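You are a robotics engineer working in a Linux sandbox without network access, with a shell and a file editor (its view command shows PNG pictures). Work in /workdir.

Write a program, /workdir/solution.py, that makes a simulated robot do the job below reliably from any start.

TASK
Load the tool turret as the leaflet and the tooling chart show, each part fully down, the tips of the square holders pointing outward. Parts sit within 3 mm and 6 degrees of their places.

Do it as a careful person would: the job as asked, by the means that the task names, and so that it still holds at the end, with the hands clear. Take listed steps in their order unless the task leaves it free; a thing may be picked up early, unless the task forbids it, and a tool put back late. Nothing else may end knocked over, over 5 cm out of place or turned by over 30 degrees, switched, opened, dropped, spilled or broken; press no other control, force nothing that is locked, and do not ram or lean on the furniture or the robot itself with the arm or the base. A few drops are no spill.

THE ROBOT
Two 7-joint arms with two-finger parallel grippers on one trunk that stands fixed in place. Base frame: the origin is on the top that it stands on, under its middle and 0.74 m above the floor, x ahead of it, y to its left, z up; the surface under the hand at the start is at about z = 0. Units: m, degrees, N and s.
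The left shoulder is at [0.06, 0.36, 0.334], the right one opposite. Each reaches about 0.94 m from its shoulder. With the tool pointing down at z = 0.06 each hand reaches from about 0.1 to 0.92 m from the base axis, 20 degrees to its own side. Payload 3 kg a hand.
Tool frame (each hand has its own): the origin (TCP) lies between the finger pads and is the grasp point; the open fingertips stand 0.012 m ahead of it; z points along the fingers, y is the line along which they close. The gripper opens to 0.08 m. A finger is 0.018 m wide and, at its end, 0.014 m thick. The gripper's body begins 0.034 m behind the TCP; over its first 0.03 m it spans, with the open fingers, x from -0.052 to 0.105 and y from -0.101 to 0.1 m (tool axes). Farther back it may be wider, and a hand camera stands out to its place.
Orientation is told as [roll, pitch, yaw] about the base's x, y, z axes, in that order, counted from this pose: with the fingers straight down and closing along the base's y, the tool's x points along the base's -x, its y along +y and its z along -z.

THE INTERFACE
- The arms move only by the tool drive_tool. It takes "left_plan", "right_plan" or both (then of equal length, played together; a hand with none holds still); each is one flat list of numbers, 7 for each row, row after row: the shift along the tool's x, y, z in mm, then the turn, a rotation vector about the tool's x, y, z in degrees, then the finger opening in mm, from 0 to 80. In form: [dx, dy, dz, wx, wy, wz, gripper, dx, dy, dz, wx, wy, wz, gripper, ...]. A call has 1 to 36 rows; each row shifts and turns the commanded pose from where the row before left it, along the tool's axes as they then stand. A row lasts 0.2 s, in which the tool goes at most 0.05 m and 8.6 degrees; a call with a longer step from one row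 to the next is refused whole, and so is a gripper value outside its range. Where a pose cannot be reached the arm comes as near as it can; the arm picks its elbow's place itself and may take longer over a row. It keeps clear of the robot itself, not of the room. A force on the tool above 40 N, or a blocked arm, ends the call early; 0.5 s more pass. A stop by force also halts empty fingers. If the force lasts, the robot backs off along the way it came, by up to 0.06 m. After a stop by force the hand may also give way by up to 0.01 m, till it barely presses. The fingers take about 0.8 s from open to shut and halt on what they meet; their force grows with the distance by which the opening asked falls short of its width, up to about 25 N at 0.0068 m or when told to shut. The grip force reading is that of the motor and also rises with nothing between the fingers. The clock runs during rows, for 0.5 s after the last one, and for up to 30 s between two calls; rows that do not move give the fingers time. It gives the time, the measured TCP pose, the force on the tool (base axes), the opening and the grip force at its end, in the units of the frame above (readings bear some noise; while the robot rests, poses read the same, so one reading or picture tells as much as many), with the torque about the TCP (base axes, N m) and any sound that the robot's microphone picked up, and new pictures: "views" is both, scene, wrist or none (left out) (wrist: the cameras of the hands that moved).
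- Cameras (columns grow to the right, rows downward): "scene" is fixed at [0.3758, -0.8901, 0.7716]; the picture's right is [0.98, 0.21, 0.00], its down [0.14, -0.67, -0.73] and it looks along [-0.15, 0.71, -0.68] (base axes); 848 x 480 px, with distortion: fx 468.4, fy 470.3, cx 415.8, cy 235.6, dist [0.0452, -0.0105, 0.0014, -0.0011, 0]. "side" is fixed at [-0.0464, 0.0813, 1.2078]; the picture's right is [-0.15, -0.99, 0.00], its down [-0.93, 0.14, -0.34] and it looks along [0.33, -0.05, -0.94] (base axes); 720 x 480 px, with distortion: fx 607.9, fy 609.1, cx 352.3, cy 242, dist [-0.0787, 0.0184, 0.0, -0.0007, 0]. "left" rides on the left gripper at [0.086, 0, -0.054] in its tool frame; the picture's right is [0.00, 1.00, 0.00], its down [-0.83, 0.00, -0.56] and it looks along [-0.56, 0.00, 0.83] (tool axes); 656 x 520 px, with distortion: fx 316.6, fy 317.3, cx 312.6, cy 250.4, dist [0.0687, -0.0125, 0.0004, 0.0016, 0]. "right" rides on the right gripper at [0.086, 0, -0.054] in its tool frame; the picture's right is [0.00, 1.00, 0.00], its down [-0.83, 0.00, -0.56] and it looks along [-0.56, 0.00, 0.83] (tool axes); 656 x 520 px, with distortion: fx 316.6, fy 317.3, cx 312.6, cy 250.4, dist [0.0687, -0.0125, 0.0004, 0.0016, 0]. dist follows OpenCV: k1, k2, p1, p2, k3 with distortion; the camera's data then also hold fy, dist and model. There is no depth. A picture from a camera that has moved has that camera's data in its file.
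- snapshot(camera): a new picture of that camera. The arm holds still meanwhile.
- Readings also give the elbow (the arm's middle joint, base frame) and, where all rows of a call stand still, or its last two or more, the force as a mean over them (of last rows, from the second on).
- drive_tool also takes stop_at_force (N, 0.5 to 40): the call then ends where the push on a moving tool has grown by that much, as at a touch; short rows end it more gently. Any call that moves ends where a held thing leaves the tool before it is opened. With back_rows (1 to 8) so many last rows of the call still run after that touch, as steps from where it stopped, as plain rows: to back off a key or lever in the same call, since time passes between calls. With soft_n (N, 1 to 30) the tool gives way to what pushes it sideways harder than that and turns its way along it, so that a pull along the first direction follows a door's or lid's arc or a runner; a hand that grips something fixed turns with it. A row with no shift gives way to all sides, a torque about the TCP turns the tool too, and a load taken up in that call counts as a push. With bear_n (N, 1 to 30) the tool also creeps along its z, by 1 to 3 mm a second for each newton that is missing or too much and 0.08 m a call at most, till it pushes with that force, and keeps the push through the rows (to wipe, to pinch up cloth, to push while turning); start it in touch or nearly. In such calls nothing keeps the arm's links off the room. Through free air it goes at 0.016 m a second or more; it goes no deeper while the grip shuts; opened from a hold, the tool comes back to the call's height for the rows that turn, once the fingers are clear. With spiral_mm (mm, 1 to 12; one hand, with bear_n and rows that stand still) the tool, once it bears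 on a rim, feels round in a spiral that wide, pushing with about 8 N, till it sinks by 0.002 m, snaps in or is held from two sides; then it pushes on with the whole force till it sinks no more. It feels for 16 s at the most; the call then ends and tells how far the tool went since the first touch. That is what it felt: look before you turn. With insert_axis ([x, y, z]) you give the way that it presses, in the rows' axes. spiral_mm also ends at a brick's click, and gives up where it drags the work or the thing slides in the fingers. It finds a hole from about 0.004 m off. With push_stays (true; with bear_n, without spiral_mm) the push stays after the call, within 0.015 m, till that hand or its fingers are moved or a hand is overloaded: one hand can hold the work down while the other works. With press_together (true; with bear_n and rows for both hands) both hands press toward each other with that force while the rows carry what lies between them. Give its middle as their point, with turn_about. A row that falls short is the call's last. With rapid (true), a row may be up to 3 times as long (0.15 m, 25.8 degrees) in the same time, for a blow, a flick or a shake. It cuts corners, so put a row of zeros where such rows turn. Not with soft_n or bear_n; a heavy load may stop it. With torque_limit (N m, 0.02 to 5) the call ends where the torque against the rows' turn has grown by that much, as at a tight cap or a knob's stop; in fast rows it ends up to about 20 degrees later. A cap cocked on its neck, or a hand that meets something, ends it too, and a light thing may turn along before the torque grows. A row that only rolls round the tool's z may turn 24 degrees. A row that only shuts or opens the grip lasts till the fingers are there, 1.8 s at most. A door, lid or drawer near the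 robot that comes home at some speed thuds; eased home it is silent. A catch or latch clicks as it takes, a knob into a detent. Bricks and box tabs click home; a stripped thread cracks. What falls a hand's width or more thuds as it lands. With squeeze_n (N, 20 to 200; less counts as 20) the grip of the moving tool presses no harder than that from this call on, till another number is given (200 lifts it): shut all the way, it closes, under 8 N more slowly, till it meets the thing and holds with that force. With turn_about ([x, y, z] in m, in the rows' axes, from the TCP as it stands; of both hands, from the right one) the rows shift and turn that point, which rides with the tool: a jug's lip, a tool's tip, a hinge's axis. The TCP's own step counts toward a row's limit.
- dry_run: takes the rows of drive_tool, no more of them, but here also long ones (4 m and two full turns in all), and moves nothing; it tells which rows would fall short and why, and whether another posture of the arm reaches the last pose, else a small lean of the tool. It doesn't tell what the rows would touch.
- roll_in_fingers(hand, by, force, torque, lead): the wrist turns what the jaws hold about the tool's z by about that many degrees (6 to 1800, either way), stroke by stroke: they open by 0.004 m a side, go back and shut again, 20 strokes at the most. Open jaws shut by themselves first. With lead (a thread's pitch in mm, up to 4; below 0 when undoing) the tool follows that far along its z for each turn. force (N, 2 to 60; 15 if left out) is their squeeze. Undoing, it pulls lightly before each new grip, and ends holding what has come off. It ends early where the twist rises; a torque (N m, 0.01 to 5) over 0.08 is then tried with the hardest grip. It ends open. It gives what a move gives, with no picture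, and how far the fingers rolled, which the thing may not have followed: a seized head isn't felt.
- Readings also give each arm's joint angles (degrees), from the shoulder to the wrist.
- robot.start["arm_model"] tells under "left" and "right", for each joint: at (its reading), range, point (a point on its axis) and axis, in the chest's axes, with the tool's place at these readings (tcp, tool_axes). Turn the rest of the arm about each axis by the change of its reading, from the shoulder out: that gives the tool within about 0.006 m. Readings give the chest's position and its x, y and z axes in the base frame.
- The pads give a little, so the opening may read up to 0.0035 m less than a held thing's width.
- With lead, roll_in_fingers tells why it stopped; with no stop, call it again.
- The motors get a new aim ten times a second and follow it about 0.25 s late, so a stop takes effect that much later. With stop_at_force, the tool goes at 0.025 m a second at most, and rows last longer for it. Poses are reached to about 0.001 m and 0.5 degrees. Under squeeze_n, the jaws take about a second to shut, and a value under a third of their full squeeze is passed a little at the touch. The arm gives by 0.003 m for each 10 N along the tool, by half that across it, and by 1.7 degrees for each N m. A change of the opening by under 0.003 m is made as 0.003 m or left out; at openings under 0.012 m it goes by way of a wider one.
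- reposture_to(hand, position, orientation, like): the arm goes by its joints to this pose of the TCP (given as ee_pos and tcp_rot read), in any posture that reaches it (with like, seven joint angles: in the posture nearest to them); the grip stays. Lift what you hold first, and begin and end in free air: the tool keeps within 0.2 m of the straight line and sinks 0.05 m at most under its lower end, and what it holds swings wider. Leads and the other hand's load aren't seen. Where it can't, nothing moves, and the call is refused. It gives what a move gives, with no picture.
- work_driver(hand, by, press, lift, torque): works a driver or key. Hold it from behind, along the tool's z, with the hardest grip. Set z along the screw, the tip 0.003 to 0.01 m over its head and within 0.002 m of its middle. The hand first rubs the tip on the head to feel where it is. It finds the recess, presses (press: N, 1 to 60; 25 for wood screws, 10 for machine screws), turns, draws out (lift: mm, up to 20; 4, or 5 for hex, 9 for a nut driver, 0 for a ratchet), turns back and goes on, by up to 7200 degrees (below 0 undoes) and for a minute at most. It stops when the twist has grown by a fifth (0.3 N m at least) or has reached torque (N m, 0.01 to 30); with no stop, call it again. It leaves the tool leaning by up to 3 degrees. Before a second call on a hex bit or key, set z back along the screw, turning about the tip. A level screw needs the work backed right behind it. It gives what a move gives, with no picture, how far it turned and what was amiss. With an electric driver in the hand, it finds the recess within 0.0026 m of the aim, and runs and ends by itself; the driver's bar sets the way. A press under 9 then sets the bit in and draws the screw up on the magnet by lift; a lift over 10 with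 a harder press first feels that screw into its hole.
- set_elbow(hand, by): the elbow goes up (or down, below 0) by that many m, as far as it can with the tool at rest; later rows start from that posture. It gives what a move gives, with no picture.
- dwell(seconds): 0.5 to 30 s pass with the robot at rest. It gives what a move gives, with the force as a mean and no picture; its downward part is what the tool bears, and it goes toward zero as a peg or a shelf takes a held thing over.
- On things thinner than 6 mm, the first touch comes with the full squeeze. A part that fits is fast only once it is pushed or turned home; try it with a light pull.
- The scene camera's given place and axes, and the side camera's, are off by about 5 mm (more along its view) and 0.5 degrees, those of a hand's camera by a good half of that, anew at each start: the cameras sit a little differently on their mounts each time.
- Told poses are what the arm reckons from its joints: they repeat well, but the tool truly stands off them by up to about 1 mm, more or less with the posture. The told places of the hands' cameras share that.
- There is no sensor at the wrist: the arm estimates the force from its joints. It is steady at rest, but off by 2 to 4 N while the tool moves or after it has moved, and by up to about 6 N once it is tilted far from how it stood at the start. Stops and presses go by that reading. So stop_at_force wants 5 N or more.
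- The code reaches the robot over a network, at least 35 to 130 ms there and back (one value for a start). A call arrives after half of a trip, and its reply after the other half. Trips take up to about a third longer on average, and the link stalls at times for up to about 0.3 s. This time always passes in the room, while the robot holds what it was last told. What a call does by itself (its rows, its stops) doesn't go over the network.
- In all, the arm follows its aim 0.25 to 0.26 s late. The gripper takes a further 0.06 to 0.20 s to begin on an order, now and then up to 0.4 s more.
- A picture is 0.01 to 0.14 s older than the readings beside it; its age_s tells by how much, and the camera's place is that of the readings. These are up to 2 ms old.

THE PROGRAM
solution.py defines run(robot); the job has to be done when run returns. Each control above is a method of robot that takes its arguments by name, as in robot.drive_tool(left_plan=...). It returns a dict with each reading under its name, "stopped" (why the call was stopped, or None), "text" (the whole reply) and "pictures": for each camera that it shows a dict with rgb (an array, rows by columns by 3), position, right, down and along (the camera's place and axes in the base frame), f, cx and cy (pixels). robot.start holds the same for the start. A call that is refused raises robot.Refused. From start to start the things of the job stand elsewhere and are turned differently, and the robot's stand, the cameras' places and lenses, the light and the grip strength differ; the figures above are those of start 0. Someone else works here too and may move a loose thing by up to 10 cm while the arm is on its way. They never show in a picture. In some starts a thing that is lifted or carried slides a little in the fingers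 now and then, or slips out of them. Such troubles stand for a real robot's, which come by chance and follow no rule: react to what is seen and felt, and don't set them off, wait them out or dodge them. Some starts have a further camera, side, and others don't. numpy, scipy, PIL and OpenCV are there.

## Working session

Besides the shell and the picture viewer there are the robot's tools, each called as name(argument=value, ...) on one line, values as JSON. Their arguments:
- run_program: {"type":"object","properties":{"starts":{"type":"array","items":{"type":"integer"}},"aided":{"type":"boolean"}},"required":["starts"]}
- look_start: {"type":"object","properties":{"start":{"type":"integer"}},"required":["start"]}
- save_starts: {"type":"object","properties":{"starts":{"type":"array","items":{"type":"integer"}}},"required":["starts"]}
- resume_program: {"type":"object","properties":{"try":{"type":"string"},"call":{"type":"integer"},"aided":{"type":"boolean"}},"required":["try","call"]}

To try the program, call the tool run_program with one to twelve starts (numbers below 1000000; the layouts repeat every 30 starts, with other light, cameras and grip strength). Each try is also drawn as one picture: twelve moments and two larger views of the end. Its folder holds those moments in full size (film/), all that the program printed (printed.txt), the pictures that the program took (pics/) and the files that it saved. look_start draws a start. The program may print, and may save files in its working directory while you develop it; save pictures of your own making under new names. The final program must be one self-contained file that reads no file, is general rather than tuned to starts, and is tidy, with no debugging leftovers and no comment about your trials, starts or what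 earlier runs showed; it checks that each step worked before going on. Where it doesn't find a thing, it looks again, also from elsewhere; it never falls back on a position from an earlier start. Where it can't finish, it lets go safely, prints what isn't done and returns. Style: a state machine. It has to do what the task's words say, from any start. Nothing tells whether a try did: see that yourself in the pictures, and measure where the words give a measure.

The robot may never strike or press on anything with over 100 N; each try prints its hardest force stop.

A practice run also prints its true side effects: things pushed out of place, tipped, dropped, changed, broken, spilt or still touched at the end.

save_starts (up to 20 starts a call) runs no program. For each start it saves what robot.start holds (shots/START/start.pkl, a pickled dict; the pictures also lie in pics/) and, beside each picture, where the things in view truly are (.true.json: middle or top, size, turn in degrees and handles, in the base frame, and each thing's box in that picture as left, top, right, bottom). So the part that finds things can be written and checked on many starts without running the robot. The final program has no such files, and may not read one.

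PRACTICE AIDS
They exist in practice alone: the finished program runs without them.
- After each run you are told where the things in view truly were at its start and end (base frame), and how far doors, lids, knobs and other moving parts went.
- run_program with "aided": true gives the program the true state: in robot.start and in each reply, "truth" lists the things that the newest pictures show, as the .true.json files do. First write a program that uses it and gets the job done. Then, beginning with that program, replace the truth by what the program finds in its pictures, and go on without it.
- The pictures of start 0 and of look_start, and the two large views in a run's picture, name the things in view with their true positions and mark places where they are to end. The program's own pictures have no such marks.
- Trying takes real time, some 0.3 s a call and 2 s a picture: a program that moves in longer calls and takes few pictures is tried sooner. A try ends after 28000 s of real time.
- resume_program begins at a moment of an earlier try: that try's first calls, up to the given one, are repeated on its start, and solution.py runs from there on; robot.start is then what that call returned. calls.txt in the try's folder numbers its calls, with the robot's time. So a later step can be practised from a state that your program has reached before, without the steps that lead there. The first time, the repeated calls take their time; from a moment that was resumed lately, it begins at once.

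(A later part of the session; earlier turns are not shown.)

run_program(starts=[30,2,5,6,9,10,11,12,14], aided=true)

```text
start 30: the program ran to its end; ended at 50 s after 40 calls; force stops 0; side effects: none; picture: runs/009_start30/film.png
truly, at the start (base frame, m): round tool holder middle [0.475, 0.374, 0.034], turned 93.0 degrees; round tool holder middle [0.187, 0.09, 0.034], turned -27.0 degrees; round tool holder middle [0.339, -0.485, 0.034], turned -4.0 degrees; round tool holder middle [0.463, -0.157, 0.034], turned -68.0 degrees; square tool holder middle [0.155, 0.21, 0.033], turned -62.0 degrees; square tool holder middle [0.295, -0.329, 0.033], turned -10.0 degrees; blanking stopper middle [0.386, 0.254, 0.022], turned 129.0 degrees; blanking stopper middle [0.122, -0.16, 0.022], turned -76.0 degrees; reducing sleeve middle [0.419, 0.176, 0.019], turned 107.0 degrees; reducing sleeve middle [0.067, -0.235, 0.019], turned -113.0 degrees; twist drill middle [0.279, 0.426, 0.062], turned -74.0 degrees; reamer middle [0.315, -0.4, 0.049], turned -90.0 degrees; boring bar middle [0.332, 0.441, 0.05], turned -74.0 degrees; stock stop middle [0.217, -0.474, 0.034], turned 35.0 degrees; leaflet middle [0.609, 0.12, 0.133], turned -84.0 degrees; tool stand middle [0.279, 0.426, 0.016], turned -74.0 degrees
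truly, at the end (base frame, m): round tool holder middle [0.475, 0.374, 0.034], turned 93.0 degrees; round tool holder middle [0.187, 0.09, 0.034], turned -27.0 degrees; round tool holder middle [0.339, -0.485, 0.034], turned -4.0 degrees; round tool holder middle [0.463, -0.157, 0.034], turned -68.0 degrees; square tool holder middle [0.155, 0.21, 0.033], turned -62.0 degrees; square tool holder middle [0.295, -0.329, 0.033], turned -10.0 degrees; blanking stopper middle [0.386, 0.254, 0.022], turned 129.0 degrees; blanking stopper middle [0.122, -0.16, 0.022], turned -76.0 degrees; reducing sleeve middle [0.419, 0.176, 0.019], turned 107.0 degrees; reducing sleeve middle [0.067, -0.235, 0.019], turned -113.0 degrees; twist drill middle [0.279, 0.426, 0.062], turned -74.0 degrees; reamer middle [0.315, -0.4, 0.049], turned -90.0 degrees; boring bar middle [0.332, 0.441, 0.05], turned -74.0 degrees; stock stop middle [0.217, -0.474, 0.034], turned 35.0 degrees

start 2: the program ran to its end; ended at 48 s after 38 calls; force stops 0; side effects: none; picture: runs/009_start2/film.png
truly, at the start (base frame, m): round tool holder middle [0.467, 0.169, 0.034], turned -80.0 degrees; round tool holder middle [0.225, -0.036, 0.034], turned -98.0 degrees; round tool holder middle [0.241, -0.349, 0.034], turned -98.0 degrees; round tool holder middle [0.437, -0.378, 0.034], turned 69.0 degrees; square tool holder middle [0.182, -0.21, 0.033], turned -7.0 degrees; square tool holder middle [0.129, -0.489, 0.033], turned 80.0 degrees; blanking stopper middle [0.431, 0.101, 0.022], turned -39.0 degrees; blanking stopper middle [0.41, -0.45, 0.022], turned -103.0 degrees; reducing sleeve middle [0.408, 0.16, 0.019], turned 163.0 degrees; reducing sleeve middle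 [0.169, -0.583, 0.019], turned 143.0 degrees; twist drill middle [0.273, 0.207, 0.062], turned -92.0 degrees; reamer middle [0.318, -0.622, 0.049], turned -102.0 degrees; boring bar middle [0.328, 0.205, 0.05], turned -92.0 degrees; stock stop middle [0.33, -0.368, 0.034], turned 111.0 degrees; leaflet middle [0.595, -0.124, 0.133], turned -90.0 degrees; holder stand middle [0.295, -0.475, 0.019], turned -90.0 degrees
truly, at the end (base frame, m): round tool holder middle [0.467, 0.169, 0.034], turned -80.0 degrees; round tool holder middle [0.225, -0.036, 0.034], turned -98.0 degrees; round tool holder middle [0.241, -0.349, 0.034], turned -98.0 degrees; round tool holder middle [0.437, -0.378, 0.034], turned 69.0 degrees; square tool holder middle [0.182, -0.21, 0.033], turned -7.0 degrees; square tool holder middle [0.129, -0.489, 0.033], turned 80.0 degrees; blanking stopper middle [0.431, 0.101, 0.022], turned -39.0 degrees; blanking stopper middle [0.41, -0.45, 0.022], turned -103.0 degrees; reducing sleeve middle [0.408, 0.16, 0.019], turned 163.0 degrees; reducing sleeve middle [0.169, -0.583, 0.019], turned 143.0 degrees; twist drill middle [0.273, 0.207, 0.062], turned -92.0 degrees; reamer middle [0.318, -0.622, 0.049], turned -102.0 degrees; boring bar middle [0.328, 0.205, 0.05], turned -92.0 degrees; stock stop middle [0.33, -0.368, 0.034], turned 111.0 degrees; tool stand middle [0.318, -0.622, 0.016], turned -102.0 degrees

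start 5: the program ran to its end; ended at 48 s after 40 calls; force stops 0; side effects: none; picture: runs/009_start5/film.png
truly, at the start (base frame, m): round tool holder middle [0.135, 0.598, 0.034], turned -51.0 degrees; round tool holder middle [0.129, 0.045, 0.034], turned 176.0 degrees; round tool holder middle [0.395, -0.178, 0.034], turned -53.0 degrees; round tool holder middle [0.432, -0.072, 0.034], turned -13.0 degrees; square tool holder middle [0.105, 0.177, 0.033], turned -69.0 degrees; square tool holder middle [0.193, -0.035, 0.033], turned -81.0 degrees; blanking stopper middle [0.3, 0.26, 0.022], turned -90.0 degrees; blanking stopper middle [0.132, -0.199, 0.022], turned -148.0 degrees; reducing sleeve middle [0.399, 0.472, 0.019], turned -3.0 degrees; reducing sleeve middle [0.116, -0.064, 0.019], turned 85.0 degrees; twist drill middle [0.264, 0.5, 0.062], turned -102.0 degrees; reamer middle [0.37, -0.317, 0.049], turned -107.0 degrees; boring bar middle [0.318, 0.488, 0.05], turned -102.0 degrees; stock stop middle [0.08, -0.134, 0.034], turned -49.0 degrees; leaflet middle [0.59, 0.209, 0.133], turned -97.0 degrees; tool stand middle [0.264, 0.5, 0.016], turned -102.0 degrees
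truly, at the end (base frame, m): round tool holder middle [0.135, 0.598, 0.034], turned -51.0 degrees; round tool holder middle [0.129, 0.045, 0.034], turned 176.0 degrees; round tool holder middle [0.395, -0.178, 0.034], turned -53.0 degrees; round tool holder middle [0.432, -0.072, 0.034], turned -13.0 degrees; square tool holder middle [0.105, 0.177, 0.033], turned -69.0 degrees; square tool holder middle [0.193, -0.035, 0.033], turned -81.0 degrees; blanking stopper middle [0.3, 0.26, 0.022], turned -90.0 degrees; blanking stopper middle [0.132, -0.199, 0.022], turned -148.0 degrees; reducing sleeve middle [0.399, 0.472, 0.019], turned -3.0 degrees; reducing sleeve middle [0.116, -0.064, 0.019], turned 85.0 degrees; twist drill middle [0.264, 0.5, 0.062], turned -102.0 degrees; reamer middle [0.37, -0.317, 0.049], turned -107.0 degrees; boring bar middle [0.318, 0.488, 0.05], turned -102.0 degrees; stock stop middle [0.08, -0.134, 0.034], turned -49.0 degrees

start 6: the program ran to its end; ended at 52 s after 40 calls; force stops 0; side effects: none; picture: runs/009_start6/film.png
truly, at the start (base frame, m): round tool holder middle [0.2, 0.269, 0.034], turned 20.0 degrees; round tool holder middle [0.453, 0.464, 0.034], turned 83.0 degrees; round tool holder middle [0.452, -0.014, 0.034], turned -118.0 degrees; round tool holder middle [0.107, 0.187, 0.034], turned -156.0 degrees; square tool holder middle [0.1, 0.539, 0.033], turned 65.0 degrees; square tool holder middle [0.075, 0.103, 0.033], turned 58.0 degrees; blanking stopper middle [0.452, 0.314, 0.022], turned -162.0 degrees; blanking stopper middle [0.438, -0.119, 0.022], turned 135.0 degrees; reducing sleeve middle [0.469, 0.581, 0.019], turned 29.0 degrees; reducing sleeve middle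 [0.191, -0.051, 0.019], turned -145.0 degrees; twist drill middle [0.313, 0.63, 0.062], turned -87.0 degrees; reamer middle [0.319, -0.19, 0.049], turned -90.0 degrees; boring bar middle [0.368, 0.633, 0.05], turned -87.0 degrees; stock stop middle [0.328, -0.283, 0.034], turned 57.0 degrees; leaflet middle [0.639, 0.318, 0.133], turned -90.0 degrees; tooling chart middle [0.61, -0.147, 0.133], turned -94.0 degrees
truly, at the end (base frame, m): round tool holder middle [0.2, 0.269, 0.034], turned 20.0 degrees; round tool holder middle [0.453, 0.464, 0.034], turned 83.0 degrees; round tool holder middle [0.452, -0.014, 0.034], turned -118.0 degrees; round tool holder middle [0.107, 0.187, 0.034], turned -156.0 degrees; square tool holder middle [0.1, 0.539, 0.033], turned 65.0 degrees; square tool holder middle [0.075, 0.103, 0.033], turned 58.0 degrees; blanking stopper middle [0.452, 0.314, 0.022], turned -162.0 degrees; blanking stopper middle [0.438, -0.119, 0.022], turned 135.0 degrees; reducing sleeve middle [0.469, 0.581, 0.019], turned 29.0 degrees; reducing sleeve middle [0.191, -0.051, 0.019], turned -145.0 degrees; twist drill middle [0.313, 0.63, 0.062], turned -87.0 degrees; reamer middle [0.319, -0.19, 0.049], turned -90.0 degrees; boring bar middle [0.368, 0.633, 0.05], turned -87.0 degrees; stock stop middle [0.328, -0.283, 0.034], turned 57.0 degrees; tool stand middle [0.313, 0.63, 0.016], turned -87.0 degrees

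start 9: the program ran to its end; ended at 45 s after 39 calls; force stops 0; side effects: none; picture: runs/009_start9/film.png
truly, at the start (base frame, m): round tool holder middle [0.228, 0.18, 0.034], turned -80.0 degrees; round tool holder middle [0.104, 0.187, 0.034], turned -173.0 degrees; round tool holder middle [0.396, -0.16, 0.034], turned -21.0 degrees; round tool holder middle [0.441, -0.235, 0.034], turned 25.0 degrees; square tool holder middle [0.426, 0.234, 0.033], turned -52.0 degrees; square tool holder middle [0.125, -0.123, 0.033], turned -131.0 degrees; blanking stopper middle [0.21, 0.066, 0.022], turned -24.0 degrees; blanking stopper middle [0.467, -0.117, 0.022], turned 41.0 degrees; reducing sleeve middle [0.194, 0.386, 0.019], turned -42.0 degrees; reducing sleeve middle [0.486, -0.359, 0.019], turned -10.0 degrees; twist drill middle [0.409, 0.422, 0.062], turned -121.0 degrees; reamer middle [0.32, -0.402, 0.049], turned -75.0 degrees; boring bar middle [0.456, 0.394, 0.05], turned -121.0 degrees; stock stop middle [0.224, -0.156, 0.034], turned -29.0 degrees; tooling chart middle [0.639, -0.345, 0.133], turned -90.0 degrees; leaflet middle [0.617, 0.102, 0.133], turned -86.0 degrees
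truly, at the end (base frame, m): round tool holder middle [0.228, 0.18, 0.034], turned -80.0 degrees; round tool holder middle [0.104, 0.187, 0.034], turned -173.0 degrees; round tool holder middle [0.396, -0.16, 0.034], turned -21.0 degrees; round tool holder middle [0.441, -0.235, 0.034], turned 25.0 degrees; square tool holder middle [0.426, 0.234, 0.033], turned -52.0 degrees; square tool holder middle [0.125, -0.123, 0.033], turned -131.0 degrees; blanking stopper middle [0.21, 0.066, 0.022], turned -24.0 degrees; blanking stopper middle [0.467, -0.117, 0.022], turned 41.0 degrees; reducing sleeve middle [0.194, 0.386, 0.019], turned -42.0 degrees; reducing sleeve middle [0.486, -0.359, 0.019], turned -10.0 degrees; twist drill middle [0.409, 0.422, 0.062], turned -121.0 degrees; reamer middle [0.32, -0.402, 0.049], turned -75.0 degrees; boring bar middle [0.456, 0.394, 0.05], turned -121.0 degrees; stock stop middle [0.224, -0.156, 0.034], turned -29.0 degrees

start 10: the program ran to its end; ended at 49 s after 39 calls; force stops 0; side effects: none; picture: runs/009_start10/film.png
truly, at the start (base frame, m): round tool holder middle [0.215, 0.292, 0.034], turned 128.0 degrees; round tool holder middle [0.175, 0.168, 0.034], turned 93.0 degrees; round tool holder middle [0.44, -0.583, 0.034], turned 65.0 degrees; round tool holder middle [0.406, -0.233, 0.034], turned 158.0 degrees; square tool holder middle [0.375, 0.059, 0.033], turned -85.0 degrees; square tool holder middle [0.157, -0.239, 0.033], turned -88.0 degrees; blanking stopper middle [0.333, 0.384, 0.022], turned 176.0 degrees; blanking stopper middle [0.32, -0.595, 0.022], turned -2.0 degrees; reducing sleeve middle [0.159, -0.033, 0.019], turned 119.0 degrees; reducing sleeve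 middle [0.223, -0.232, 0.019], turned -77.0 degrees; twist drill middle [0.389, 0.317, 0.062], turned -91.0 degrees; reamer middle [0.289, -0.524, 0.049], turned -86.0 degrees; boring bar middle [0.444, 0.316, 0.05], turned -91.0 degrees; stock stop middle [0.428, -0.454, 0.034], turned -129.0 degrees; leaflet middle [0.626, -0.015, 0.133], turned -91.0 degrees; tool stand middle [0.389, 0.317, 0.016], turned -91.0 degrees
truly, at the end (base frame, m): round tool holder middle [0.215, 0.292, 0.034], turned 128.0 degrees; round tool holder middle [0.175, 0.168, 0.034], turned 93.0 degrees; round tool holder middle [0.44, -0.583, 0.034], turned 65.0 degrees; round tool holder middle [0.406, -0.233, 0.034], turned 158.0 degrees; square tool holder middle [0.375, 0.059, 0.033], turned -85.0 degrees; square tool holder middle [0.157, -0.239, 0.033], turned -88.0 degrees; blanking stopper middle [0.333, 0.384, 0.022], turned 176.0 degrees; blanking stopper middle [0.32, -0.595, 0.022], turned -2.0 degrees; reducing sleeve middle [0.223, -0.232, 0.019], turned -77.0 degrees; twist drill middle [0.389, 0.317, 0.062], turned -91.0 degrees; reamer middle [0.289, -0.524, 0.049], turned -86.0 degrees; boring bar middle [0.444, 0.316, 0.05], turned -91.0 degrees; stock stop middle [0.428, -0.454, 0.034], turned -129.0 degrees

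start 11: the program ran to its end; ended at 42 s after 38 calls; force stops 0; side effects: none; picture: runs/009_start11/film.png
truly, at the start (base frame, m): round tool holder middle [0.47, -0.107, 0.034], turned 45.0 degrees; round tool holder middle [0.177, 0.206, 0.034], turned -62.0 degrees; round tool holder middle [0.463, -0.628, 0.034], turned -122.0 degrees; round tool holder middle [0.373, -0.369, 0.034], turned -10.0 degrees; square tool holder middle [0.105, 0.018, 0.033], turned 96.0 degrees; square tool holder middle [0.452, -0.306, 0.033], turned -105.0 degrees; blanking stopper middle [0.317, 0.294, 0.022], turned -107.0 degrees; blanking stopper middle [0.183, -0.616, 0.022], turned -98.0 degrees; reducing sleeve middle [0.474, -0.036, 0.019], turned 161.0 degrees; reducing sleeve middle [0.269, -0.714, 0.019], turned -154.0 degrees; twist drill middle [0.334, 0.199, 0.062], turned -82.0 degrees; reamer middle [0.306, -0.601, 0.049], turned -91.0 degrees; boring bar middle [0.388, 0.207, 0.05], turned -82.0 degrees; stock stop middle [0.206, -0.247, 0.034], turned 85.0 degrees; tooling chart middle [0.646, -0.55, 0.133], turned -92.0 degrees; holder stand middle [0.295, -0.475, 0.019], turned -90.0 degrees
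truly, at the end (base frame, m): round tool holder middle [0.47, -0.107, 0.034], turned 45.0 degrees; round tool holder middle [0.177, 0.206, 0.034], turned -62.0 degrees; round tool holder middle [0.463, -0.628, 0.034], turned -122.0 degrees; round tool holder middle [0.373, -0.369, 0.034], turned -10.0 degrees; square tool holder middle [0.105, 0.018, 0.033], turned 96.0 degrees; square tool holder middle [0.452, -0.306, 0.033], turned -105.0 degrees; blanking stopper middle [0.317, 0.294, 0.022], turned -107.0 degrees; blanking stopper middle [0.183, -0.616, 0.022], turned -98.0 degrees; reducing sleeve middle [0.474, -0.036, 0.019], turned 161.0 degrees; reducing sleeve middle [0.269, -0.714, 0.019], turned -154.0 degrees; reamer middle [0.306, -0.601, 0.049], turned -91.0 degrees; stock stop middle [0.206, -0.247, 0.034], turned 85.0 degrees; tool stand middle [0.306, -0.601, 0.016], turned -91.0 degrees

start 12: the program ran to its end; ended at 45 s after 38 calls; force stops 0; side effects: none; picture: runs/009_start12/film.png
truly, at the start (base frame, m): round tool holder middle [0.215, -0.132, 0.034], turned 29.0 degrees; round tool holder middle [0.413, -0.08, 0.034], turned -59.0 degrees; round tool holder middle [0.153, -0.496, 0.034], turned 101.0 degrees; round tool holder middle [0.462, -0.515, 0.034], turned 116.0 degrees; square tool holder middle [0.547, 0.135, 0.033], turned 54.0 degrees; square tool holder middle [0.264, -0.736, 0.033], turned 155.0 degrees; blanking stopper middle [0.409, 0.044, 0.022], turned 109.0 degrees; blanking stopper middle [0.339, -0.341, 0.022], turned -88.0 degrees; reducing sleeve middle [0.324, 0.297, 0.019], turned -88.0 degrees; reducing sleeve middle [0.215, -0.641, 0.019], turned -3.0 degrees; twist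 drill middle [0.378, 0.228, 0.062], turned -90.0 degrees; reamer middle [0.358, -0.599, 0.049], turned -81.0 degrees; boring bar middle [0.433, 0.228, 0.05], turned -90.0 degrees; stock stop middle [0.41, -0.349, 0.034], turned -149.0 degrees; leaflet middle [0.579, -0.184, 0.133], turned -84.0 degrees; holder stand middle [0.295, -0.475, 0.019], turned -90.0 degrees
truly, at the end (base frame, m): round tool holder middle [0.215, -0.132, 0.034], turned 29.0 degrees; round tool holder middle [0.413, -0.08, 0.034], turned -59.0 degrees; round tool holder middle [0.153, -0.496, 0.034], turned 101.0 degrees; round tool holder middle [0.462, -0.515, 0.034], turned 116.0 degrees; square tool holder middle [0.547, 0.135, 0.033], turned 54.0 degrees; square tool holder middle [0.264, -0.736, 0.033], turned 155.0 degrees; blanking stopper middle [0.409, 0.044, 0.022], turned 109.0 degrees; blanking stopper middle [0.339, -0.341, 0.022], turned -88.0 degrees; reducing sleeve middle [0.324, 0.297, 0.019], turned -88.0 degrees; reducing sleeve middle [0.215, -0.641, 0.019], turned -3.0 degrees; twist drill middle [0.378, 0.228, 0.062], turned -90.0 degrees; reamer middle [0.358, -0.599, 0.049], turned -81.0 degrees; boring bar middle [0.433, 0.228, 0.05], turned -90.0 degrees; stock stop middle [0.41, -0.349, 0.034], turned -149.0 degrees; tool stand middle [0.358, -0.599, 0.016], turned -81.0 degrees

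start 14: the program ran to its end; ended at 49 s after 39 calls; force stops 0; side effects: none; picture: runs/009_start14/film.png
truly, at the start (base frame, m): round tool holder middle [0.152, 0.043, 0.034], turned 7.0 degrees; round tool holder middle [0.393, 0.103, 0.034], turned -103.0 degrees; round tool holder middle [0.431, -0.432, 0.034], turned 135.0 degrees; round tool holder middle [0.205, -0.161, 0.034], turned 59.0 degrees; square tool holder middle [0.391, 0.3, 0.033], turned 55.0 degrees; square tool holder middle [0.123, -0.157, 0.033], turned -162.0 degrees; blanking stopper middle [0.159, 0.186, 0.022], turned 0.0 degrees; reducing sleeve middle [0.377, 0.184, 0.019], turned 135.0 degrees; reducing sleeve middle [0.366, -0.134, 0.019], turned -141.0 degrees; twist drill middle [0.263, 0.426, 0.062], turned -108.0 degrees; reamer middle [0.276, -0.398, 0.049], turned -96.0 degrees; boring bar middle [0.316, 0.409, 0.05], turned -108.0 degrees; stock stop middle [0.241, -0.492, 0.034], turned 41.0 degrees; leaflet middle [0.555, 0.074, 0.133], turned -85.0 degrees; tool stand middle [0.263, 0.426, 0.016], turned -108.0 degrees; tooling chart middle [0.584, -0.438, 0.133], turned -85.0 degrees
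truly, at the end (base frame, m): round tool holder middle [0.152, 0.043, 0.034], turned 7.0 degrees; round tool holder middle [0.393, 0.103, 0.034], turned -103.0 degrees; round tool holder middle [0.431, -0.432, 0.034], turned 135.0 degrees; round tool holder middle [0.205, -0.161, 0.034], turned 59.0 degrees; square tool holder middle [0.391, 0.3, 0.033], turned 55.0 degrees; square tool holder middle [0.123, -0.157, 0.033], turned -162.0 degrees; blanking stopper middle [0.159, 0.186, 0.022], turned 0.0 degrees; reducing sleeve middle [0.377, 0.184, 0.019], turned 135.0 degrees; reducing sleeve middle [0.366, -0.134, 0.019], turned -141.0 degrees; twist drill middle [0.263, 0.426, 0.062], turned -108.0 degrees; reamer middle [0.276, -0.398, 0.049], turned -96.0 degrees; boring bar middle [0.316, 0.409, 0.05], turned -108.0 degrees; stock stop middle [0.241, -0.492, 0.034], turned 41.0 degrees
```

run_program(starts=[16,17,18,19,20,21,24,26,29], aided=true)

```text
start 16: the program ran to its end; ended at 45 s after 38 calls; force stops 0; side effects: none; picture: runs/010_start16/film.png
truly, at the start (base frame, m): round tool holder middle [0.492, 0.207, 0.034], turned -90.0 degrees; round tool holder middle [0.278, 0.034, 0.034], turned 52.0 degrees; round tool holder middle [0.41, -0.313, 0.034], turned -92.0 degrees; round tool holder middle [0.188, -0.094, 0.034], turned 66.0 degrees; square tool holder middle [0.323, 0.418, 0.033], turned -72.0 degrees; square tool holder middle [0.127, -0.201, 0.033], turned 147.0 degrees; blanking stopper middle [0.176, 0.069, 0.022], turned -57.0 degrees; blanking stopper middle [0.204, -0.011, 0.022], turned 24.0 degrees; reducing sleeve middle [0.101, 0.236, 0.019], turned 35.0 degrees; twist drill middle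 [0.335, 0.288, 0.062], turned -88.0 degrees; reamer middle [0.376, -0.53, 0.049], turned -56.0 degrees; boring bar middle [0.39, 0.29, 0.05], turned -88.0 degrees; stock stop middle [0.266, -0.22, 0.034], turned 96.0 degrees; tooling chart middle [0.652, -0.535, 0.133], turned -87.0 degrees; tool stand middle [0.376, -0.53, 0.016], turned -56.0 degrees; leaflet middle [0.637, -0.068, 0.133], turned -95.0 degrees
truly, at the end (base frame, m): round tool holder middle [0.492, 0.207, 0.034], turned -90.0 degrees; round tool holder middle [0.278, 0.034, 0.034], turned 52.0 degrees; round tool holder middle [0.41, -0.313, 0.034], turned -92.0 degrees; round tool holder middle [0.188, -0.094, 0.034], turned 66.0 degrees; square tool holder middle [0.323, 0.418, 0.033], turned -72.0 degrees; square tool holder middle [0.127, -0.201, 0.033], turned 147.0 degrees; blanking stopper middle [0.176, 0.069, 0.022], turned -57.0 degrees; blanking stopper middle [0.204, -0.011, 0.022], turned 24.0 degrees; reducing sleeve middle [0.101, 0.236, 0.019], turned 35.0 degrees; reducing sleeve middle [0.186, -0.566, 0.019], turned -70.0 degrees; twist drill middle [0.335, 0.288, 0.062], turned -88.0 degrees; reamer middle [0.376, -0.53, 0.049], turned -56.0 degrees; boring bar middle [0.39, 0.29, 0.05], turned -88.0 degrees; stock stop middle [0.266, -0.22, 0.034], turned 96.0 degrees

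start 17: the program ran to its end; ended at 49 s after 40 calls; force stops 0; side effects: none; picture: runs/010_start17/film.png
truly, at the start (base frame, m): round tool holder middle [0.183, 0.702, 0.034], turned -173.0 degrees; round tool holder middle [0.415, 0.356, 0.034], turned -90.0 degrees; round tool holder middle [0.198, 0.135, 0.034], turned 17.0 degrees; round tool holder middle [0.146, 0.213, 0.034], turned -2.0 degrees; square tool holder middle [0.149, 0.532, 0.033], turned -156.0 degrees; square tool holder middle [0.347, 0.041, 0.033], turned 88.0 degrees; blanking stopper middle [0.439, 0.534, 0.022], turned 125.0 degrees; blanking stopper middle [0.446, -0.111, 0.022], turned 158.0 degrees; reducing sleeve middle [0.192, 0.405, 0.019], turned -153.0 degrees; reducing sleeve middle [0.206, 0.063, 0.019], turned -104.0 degrees; twist drill middle [0.33, 0.609, 0.062], turned -97.0 degrees; reamer middle [0.204, -0.215, 0.049], turned -116.0 degrees; boring bar middle [0.385, 0.602, 0.05], turned -97.0 degrees; stock stop middle [0.127, 0.063, 0.034], turned 115.0 degrees; holder stand middle [0.295, -0.075, 0.019], turned -90.0 degrees; tooling chart middle [0.65, -0.213, 0.133], turned -93.0 degrees
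truly, at the end (base frame, m): round tool holder middle [0.183, 0.702, 0.034], turned -173.0 degrees; round tool holder middle [0.415, 0.356, 0.034], turned -90.0 degrees; round tool holder middle [0.198, 0.135, 0.034], turned 17.0 degrees; round tool holder middle [0.146, 0.213, 0.034], turned -2.0 degrees; square tool holder middle [0.149, 0.532, 0.033], turned -156.0 degrees; square tool holder middle [0.347, 0.041, 0.033], turned 88.0 degrees; blanking stopper middle [0.439, 0.534, 0.022], turned 125.0 degrees; blanking stopper middle [0.446, -0.111, 0.022], turned 158.0 degrees; reducing sleeve middle [0.192, 0.405, 0.019], turned -153.0 degrees; twist drill middle [0.33, 0.609, 0.062], turned -97.0 degrees; boring bar middle [0.385, 0.602, 0.05], turned -97.0 degrees; tool stand middle [0.33, 0.609, 0.016], turned -97.0 degrees

start 18: the program ran to its end; ended at 52 s after 40 calls; force stops 0; side effects: none; picture: runs/010_start18/film.png
truly, at the start (base frame, m): round tool holder middle [0.533, 0.641, 0.034], turned 91.0 degrees; round tool holder middle [0.401, 0.348, 0.034], turned -75.0 degrees; round tool holder middle [0.186, 0.164, 0.034], turned 71.0 degrees; round tool holder middle [0.43, -0.018, 0.034], turned -179.0 degrees; square tool holder middle [0.09, 0.573, 0.033], turned -20.0 degrees; square tool holder middle [0.229, 0.081, 0.033], turned -173.0 degrees; blanking stopper middle [0.177, 0.718, 0.022], turned 98.0 degrees; blanking stopper middle [0.107, 0.108, 0.022], turned 92.0 degrees; reducing sleeve middle [0.434, 0.697, 0.019], turned 126.0 degrees; reducing sleeve middle [0.366, 0.102, 0.019], turned 60.0 degrees; twist drill middle [0.274, 0.643, 0.062], turned -86.0 degrees; reamer middle [0.276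, -0.146, 0.049], turned -91.0 degrees; boring bar middle [0.329, 0.646, 0.05], turned -86.0 degrees; stock stop middle [0.141, -0.188, 0.034], turned 37.0 degrees; holder stand middle [0.245, 0.525, 0.019], turned -90.0 degrees; tool stand middle [0.274, 0.643, 0.016], turned -86.0 degrees
truly, at the end (base frame, m): round tool holder middle [0.533, 0.641, 0.034], turned 91.0 degrees; round tool holder middle [0.401, 0.348, 0.034], turned -75.0 degrees; round tool holder middle [0.186, 0.164, 0.034], turned 71.0 degrees; round tool holder middle [0.43, -0.018, 0.034], turned -179.0 degrees; square tool holder middle [0.09, 0.573, 0.033], turned -20.0 degrees; square tool holder middle [0.229, 0.081, 0.033], turned -173.0 degrees; blanking stopper middle [0.177, 0.718, 0.022], turned 98.0 degrees; blanking stopper middle [0.107, 0.108, 0.022], turned 92.0 degrees; reducing sleeve middle [0.434, 0.697, 0.019], turned 126.0 degrees; reducing sleeve middle [0.366, 0.102, 0.019], turned 60.0 degrees; twist drill middle [0.274, 0.643, 0.062], turned -86.0 degrees; reamer middle [0.276, -0.146, 0.049], turned -91.0 degrees; boring bar middle [0.329, 0.646, 0.05], turned -86.0 degrees; stock stop middle [0.141, -0.188, 0.034], turned 37.0 degrees; tool stand middle [0.274, 0.643, 0.016], turned -86.0 degrees; holder stand middle [0.245, 0.525, 0.019], turned -90.0 degrees

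start 19: the program ran to its end; ended at 53 s after 40 calls; force stops 0; side effects: none; picture: runs/010_start19/film.png
truly, at the start (base frame, m): round tool holder middle [0.473, 0.191, 0.034], turned 40.0 degrees; round tool holder middle [0.336, 0.246, 0.034], turned -58.0 degrees; round tool holder middle [0.19, 0.04, 0.034], turned 6.0 degrees; round tool holder middle [0.452, -0.121, 0.034], turned 65.0 degrees; square tool holder middle [0.441, 0.419, 0.033], turned 54.0 degrees; square tool holder middle [0.302, -0.04, 0.033], turned 153.0 degrees; blanking stopper middle [0.388, 0.321, 0.022], turned -59.0 degrees; blanking stopper middle [0.357, -0.361, 0.022], turned 81.0 degrees; reducing sleeve middle [0.148, 0.24, 0.019], turned -78.0 degrees; reducing sleeve middle [0.09, -0.198, 0.019], turned -147.0 degrees; twist drill middle [0.218, 0.532, 0.062], turned -85.0 degrees; reamer middle [0.319, -0.296, 0.049], turned -93.0 degrees; boring bar middle [0.272, 0.536, 0.05], turned -85.0 degrees; stock stop middle [0.452, -0.229, 0.034], turned -130.0 degrees; leaflet middle [0.647, 0.162, 0.133], turned -93.0 degrees; tooling chart middle [0.598, -0.249, 0.133], turned -92.0 degrees
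truly, at the end (base frame, m): round tool holder middle [0.473, 0.191, 0.034], turned 40.0 degrees; round tool holder middle [0.336, 0.246, 0.034], turned -58.0 degrees; round tool holder middle [0.19, 0.04, 0.034], turned 6.0 degrees; round tool holder middle [0.452, -0.121, 0.034], turned 65.0 degrees; square tool holder middle [0.441, 0.419, 0.033], turned 54.0 degrees; square tool holder middle [0.302, -0.04, 0.033], turned 153.0 degrees; blanking stopper middle [0.388, 0.321, 0.022], turned -59.0 degrees; blanking stopper middle [0.357, -0.361, 0.022], turned 81.0 degrees; reducing sleeve middle [0.148, 0.24, 0.019], turned -78.0 degrees; reducing sleeve middle [0.09, -0.198, 0.019], turned -147.0 degrees; twist drill middle [0.218, 0.532, 0.062], turned -85.0 degrees; reamer middle [0.319, -0.296, 0.049], turned -93.0 degrees; boring bar middle [0.272, 0.536, 0.05], turned -85.0 degrees; stock stop middle [0.452, -0.229, 0.034], turned -130.0 degrees; tool stand middle [0.218, 0.532, 0.016], turned -85.0 degrees

start 20: the program ran to its end; ended at 51 s after 39 calls; force stops 0; side effects: none; picture: runs/010_start20/film.png
truly, at the start (base frame, m): round tool holder middle [0.445, 0.023, 0.034], turned 37.0 degrees; round tool holder middle [0.424, 0.114, 0.034], turned -18.0 degrees; round tool holder middle [0.258, -0.222, 0.034], turned 148.0 degrees; round tool holder middle [0.176, -0.012, 0.034], turned 155.0 degrees; square tool holder middle [0.175, 0.091, 0.033], turned -85.0 degrees; square tool holder middle [0.456, -0.446, 0.033], turned -175.0 degrees; blanking stopper middle [0.444, 0.251, 0.022], turned 27.0 degrees; blanking stopper middle [0.213, -0.16, 0.022], turned -88.0 degrees; reducing sleeve middle [0.193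, 0.34, 0.019], turned -56.0 degrees; reducing sleeve middle [0.425, -0.57, 0.019], turned 27.0 degrees; twist drill middle [0.335, 0.329, 0.062], turned -88.0 degrees; reamer middle [0.227, -0.499, 0.049], turned -83.0 degrees; boring bar middle [0.39, 0.331, 0.05], turned -88.0 degrees; stock stop middle [0.43, -0.253, 0.034], turned 12.0 degrees; tooling chart middle [0.616, -0.486, 0.133], turned -92.0 degrees; leaflet middle [0.607, -0.047, 0.133], turned -95.0 degrees
truly, at the end (base frame, m): round tool holder middle [0.445, 0.023, 0.034], turned 37.0 degrees; round tool holder middle [0.424, 0.114, 0.034], turned -18.0 degrees; round tool holder middle [0.258, -0.222, 0.034], turned 148.0 degrees; round tool holder middle [0.176, -0.012, 0.034], turned 155.0 degrees; square tool holder middle [0.175, 0.091, 0.033], turned -85.0 degrees; square tool holder middle [0.456, -0.446, 0.033], turned -175.0 degrees; blanking stopper middle [0.444, 0.251, 0.022], turned 27.0 degrees; blanking stopper middle [0.213, -0.16, 0.022], turned -88.0 degrees; reducing sleeve middle [0.193, 0.34, 0.019], turned -56.0 degrees; reducing sleeve middle [0.425, -0.57, 0.019], turned 27.0 degrees; twist drill middle [0.335, 0.329, 0.062], turned -88.0 degrees; reamer middle [0.227, -0.499, 0.049], turned -83.0 degrees; boring bar middle [0.39, 0.331, 0.05], turned -88.0 degrees; stock stop middle [0.43, -0.253, 0.034], turned 12.0 degrees

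start 21: the program ran to its end; ended at 49 s after 40 calls; force stops 0; side effects: none; picture: runs/010_start21/film.png
truly, at the start (base frame, m): round tool holder middle [0.093, 0.585, 0.034], turned -49.0 degrees; round tool holder middle [0.442, 0.484, 0.034], turned 114.0 degrees; round tool holder middle [0.12, -0.142, 0.034], turned -156.0 degrees; round tool holder middle [0.416, -0.062, 0.034], turned 168.0 degrees; square tool holder middle [0.324, 0.345, 0.033], turned 171.0 degrees; square tool holder middle [0.152, -0.011, 0.033], turned 26.0 degrees; blanking stopper middle [0.233, 0.289, 0.022], turned -1.0 degrees; blanking stopper middle [0.212, 0.072, 0.022], turned -7.0 degrees; reducing sleeve middle [0.226, 0.625, 0.019], turned -44.0 degrees; reducing sleeve middle [0.319, -0.268, 0.019], turned -121.0 degrees; twist drill middle [0.411, 0.614, 0.062], turned -111.0 degrees; reamer middle [0.327, -0.19, 0.049], turned -91.0 degrees; boring bar middle [0.462, 0.594, 0.05], turned -111.0 degrees; stock stop middle [0.434, 0.069, 0.034], turned -162.0 degrees; leaflet middle [0.626, 0.233, 0.133], turned -86.0 degrees; holder stand middle [0.295, 0.475, 0.019], turned -90.0 degrees
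truly, at the end (base frame, m): round tool holder middle [0.093, 0.585, 0.034], turned -49.0 degrees; round tool holder middle [0.442, 0.484, 0.034], turned 114.0 degrees; round tool holder middle [0.12, -0.142, 0.034], turned -156.0 degrees; round tool holder middle [0.416, -0.062, 0.034], turned 168.0 degrees; square tool holder middle [0.324, 0.345, 0.033], turned 171.0 degrees; square tool holder middle [0.152, -0.011, 0.033], turned 26.0 degrees; blanking stopper middle [0.233, 0.289, 0.022], turned -1.0 degrees; blanking stopper middle [0.212, 0.072, 0.022], turned -7.0 degrees; reducing sleeve middle [0.226, 0.625, 0.019], turned -44.0 degrees; reducing sleeve middle [0.319, -0.268, 0.019], turned -121.0 degrees; twist drill middle [0.411, 0.614, 0.062], turned -111.0 degrees; reamer middle [0.327, -0.19, 0.049], turned -91.0 degrees; boring bar middle [0.462, 0.594, 0.05], turned -111.0 degrees; stock stop middle [0.434, 0.069, 0.034], turned -162.0 degrees

start 24: the program ran to its end; ended at 44 s after 38 calls; force stops 0; side effects: none; picture: runs/010_start24/film.png
truly, at the start (base frame, m): round tool holder middle [0.195, 0.047, 0.034], turned 110.0 degrees; round tool holder middle [0.402, 0.059, 0.034], turned 6.0 degrees; round tool holder middle [0.195, -0.159, 0.034], turned 69.0 degrees; round tool holder middle [0.463, -0.235, 0.034], turned 86.0 degrees; square tool holder middle [0.115, -0.058, 0.033], turned -113.0 degrees; square tool holder middle [0.196, -0.236, 0.033], turned -22.0 degrees; blanking stopper middle [0.167, 0.244, 0.022], turned -60.0 degrees; blanking stopper middle [0.371, -0.566, 0.022], turned 123.0 degrees; reducing sleeve middle [0.458, 0.377, 0.019], turned -24.0 degrees; reducing sleeve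 middle [0.216, -0.561, 0.019], turned -13.0 degrees; twist drill middle [0.318, 0.29, 0.062], turned -90.0 degrees; reamer middle [0.335, -0.491, 0.049], turned -85.0 degrees; boring bar middle [0.373, 0.29, 0.05], turned -90.0 degrees; stock stop middle [0.178, -0.425, 0.034], turned 150.0 degrees; leaflet middle [0.607, -0.087, 0.133], turned -92.0 degrees; holder stand middle [0.295, -0.375, 0.019], turned -90.0 degrees
truly, at the end (base frame, m): round tool holder middle [0.195, 0.047, 0.034], turned 110.0 degrees; round tool holder middle [0.463, -0.235, 0.034], turned 86.0 degrees; square tool holder middle [0.115, -0.058, 0.033], turned -113.0 degrees; blanking stopper middle [0.167, 0.244, 0.022], turned -60.0 degrees; blanking stopper middle [0.371, -0.566, 0.022], turned 123.0 degrees; reducing sleeve middle [0.458, 0.377, 0.019], turned -24.0 degrees; reducing sleeve middle [0.216, -0.561, 0.019], turned -13.0 degrees; twist drill middle [0.318, 0.29, 0.062], turned -90.0 degrees; reamer middle [0.335, -0.491, 0.049], turned -85.0 degrees; boring bar middle [0.373, 0.29, 0.05], turned -90.0 degrees; stock stop middle [0.178, -0.425, 0.034], turned 150.0 degrees

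start 26: the program ran to its end; ended at 46 s after 38 calls; force stops 0; side effects: none; picture: runs/010_start26/film.png
truly, at the start (base frame, m): round tool holder middle [0.179, 0.259, 0.034], turned -172.0 degrees; round tool holder middle [0.092, 0.074, 0.034], turned -60.0 degrees; round tool holder middle [0.214, -0.305, 0.034], turned 176.0 degrees; round tool holder middle [0.382, -0.384, 0.034], turned 147.0 degrees; square tool holder middle [0.08, -0.124, 0.033], turned 75.0 degrees; square tool holder middle [0.463, -0.4, 0.033], turned 0.0 degrees; blanking stopper middle [0.171, -0.087, 0.022], turned 160.0 degrees; blanking stopper middle [0.469, -0.53, 0.022], turned -49.0 degrees; reducing sleeve middle [0.127, 0.186, 0.019], turned -155.0 degrees; reducing sleeve middle [0.194, -0.251, 0.019], turned -103.0 degrees; twist drill middle [0.39, 0.232, 0.062], turned -112.0 degrees; reamer middle [0.344, -0.602, 0.049], turned -95.0 degrees; boring bar middle [0.441, 0.212, 0.05], turned -112.0 degrees; stock stop middle [0.158, -0.572, 0.034], turned -11.0 degrees; tooling chart middle [0.647, -0.588, 0.133], turned -84.0 degrees; leaflet middle [0.575, -0.094, 0.133], turned -89.0 degrees
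truly, at the end (base frame, m): round tool holder middle [0.179, 0.259, 0.034], turned -172.0 degrees; round tool holder middle [0.092, 0.074, 0.034], turned -60.0 degrees; round tool holder middle [0.214, -0.305, 0.034], turned 176.0 degrees; round tool holder middle [0.382, -0.384, 0.034], turned 147.0 degrees; square tool holder middle [0.08, -0.124, 0.033], turned 75.0 degrees; square tool holder middle [0.463, -0.4, 0.033], turned 0.0 degrees; blanking stopper middle [0.171, -0.087, 0.022], turned 160.0 degrees; blanking stopper middle [0.469, -0.53, 0.022], turned -49.0 degrees; reducing sleeve middle [0.127, 0.186, 0.019], turned -155.0 degrees; reducing sleeve middle [0.194, -0.251, 0.019], turned -103.0 degrees; twist drill middle [0.39, 0.232, 0.062], turned -112.0 degrees; reamer middle [0.344, -0.602, 0.049], turned -95.0 degrees; boring bar middle [0.441, 0.212, 0.05], turned -112.0 degrees; stock stop middle [0.158, -0.572, 0.034], turned -11.0 degrees; tool stand middle [0.344, -0.602, 0.016], turned -95.0 degrees

start 29: the program ran to its end; ended at 47 s after 39 calls; force stops 0; side effects: none; picture: runs/010_start29/film.png
truly, at the start (base frame, m): round tool holder middle [0.242, 0.044, 0.034], turned -55.0 degrees; round tool holder middle [0.426, 0.193, 0.034], turned 0.0 degrees; round tool holder middle [0.423, -0.424, 0.034], turned 131.0 degrees; round tool holder middle [0.064, -0.217, 0.034], turned -158.0 degrees; square tool holder middle [0.088, 0.151, 0.033], turned 159.0 degrees; square tool holder middle [0.154, -0.124, 0.033], turned -122.0 degrees; blanking stopper middle [0.187, 0.278, 0.022], turned -50.0 degrees; blanking stopper middle [0.446, -0.342, 0.022], turned 81.0 degrees; reducing sleeve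 middle [0.489, 0.218, 0.019], turned -68.0 degrees; reducing sleeve middle [0.242, -0.233, 0.019], turned 102.0 degrees; twist drill middle [0.321, 0.307, 0.062], turned -93.0 degrees; reamer middle [0.331, -0.497, 0.049], turned -88.0 degrees; boring bar middle [0.376, 0.305, 0.05], turned -93.0 degrees; stock stop middle [0.365, -0.585, 0.034], turned 76.0 degrees; leaflet middle [0.625, 0.012, 0.133], turned -92.0 degrees; tooling chart middle [0.61, -0.488, 0.133], turned -99.0 degrees
truly, at the end (base frame, m): round tool holder middle [0.242, 0.044, 0.034], turned -55.0 degrees; round tool holder middle [0.426, 0.193, 0.034], turned 0.0 degrees; round tool holder middle [0.423, -0.424, 0.034], turned 131.0 degrees; round tool holder middle [0.064, -0.217, 0.034], turned -158.0 degrees; square tool holder middle [0.088, 0.151, 0.033], turned 159.0 degrees; square tool holder middle [0.154, -0.124, 0.033], turned -122.0 degrees; blanking stopper middle [0.187, 0.278, 0.022], turned -50.0 degrees; blanking stopper middle [0.446, -0.342, 0.022], turned 81.0 degrees; reducing sleeve middle [0.489, 0.218, 0.019], turned -68.0 degrees; reducing sleeve middle [0.242, -0.233, 0.019], turned 102.0 degrees; twist drill middle [0.321, 0.307, 0.062], turned -93.0 degrees; reamer middle [0.331, -0.497, 0.049], turned -88.0 degrees; boring bar middle [0.376, 0.305, 0.05], turned -93.0 degrees; stock stop middle [0.365, -0.585, 0.034], turned 76.0 degrees
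```

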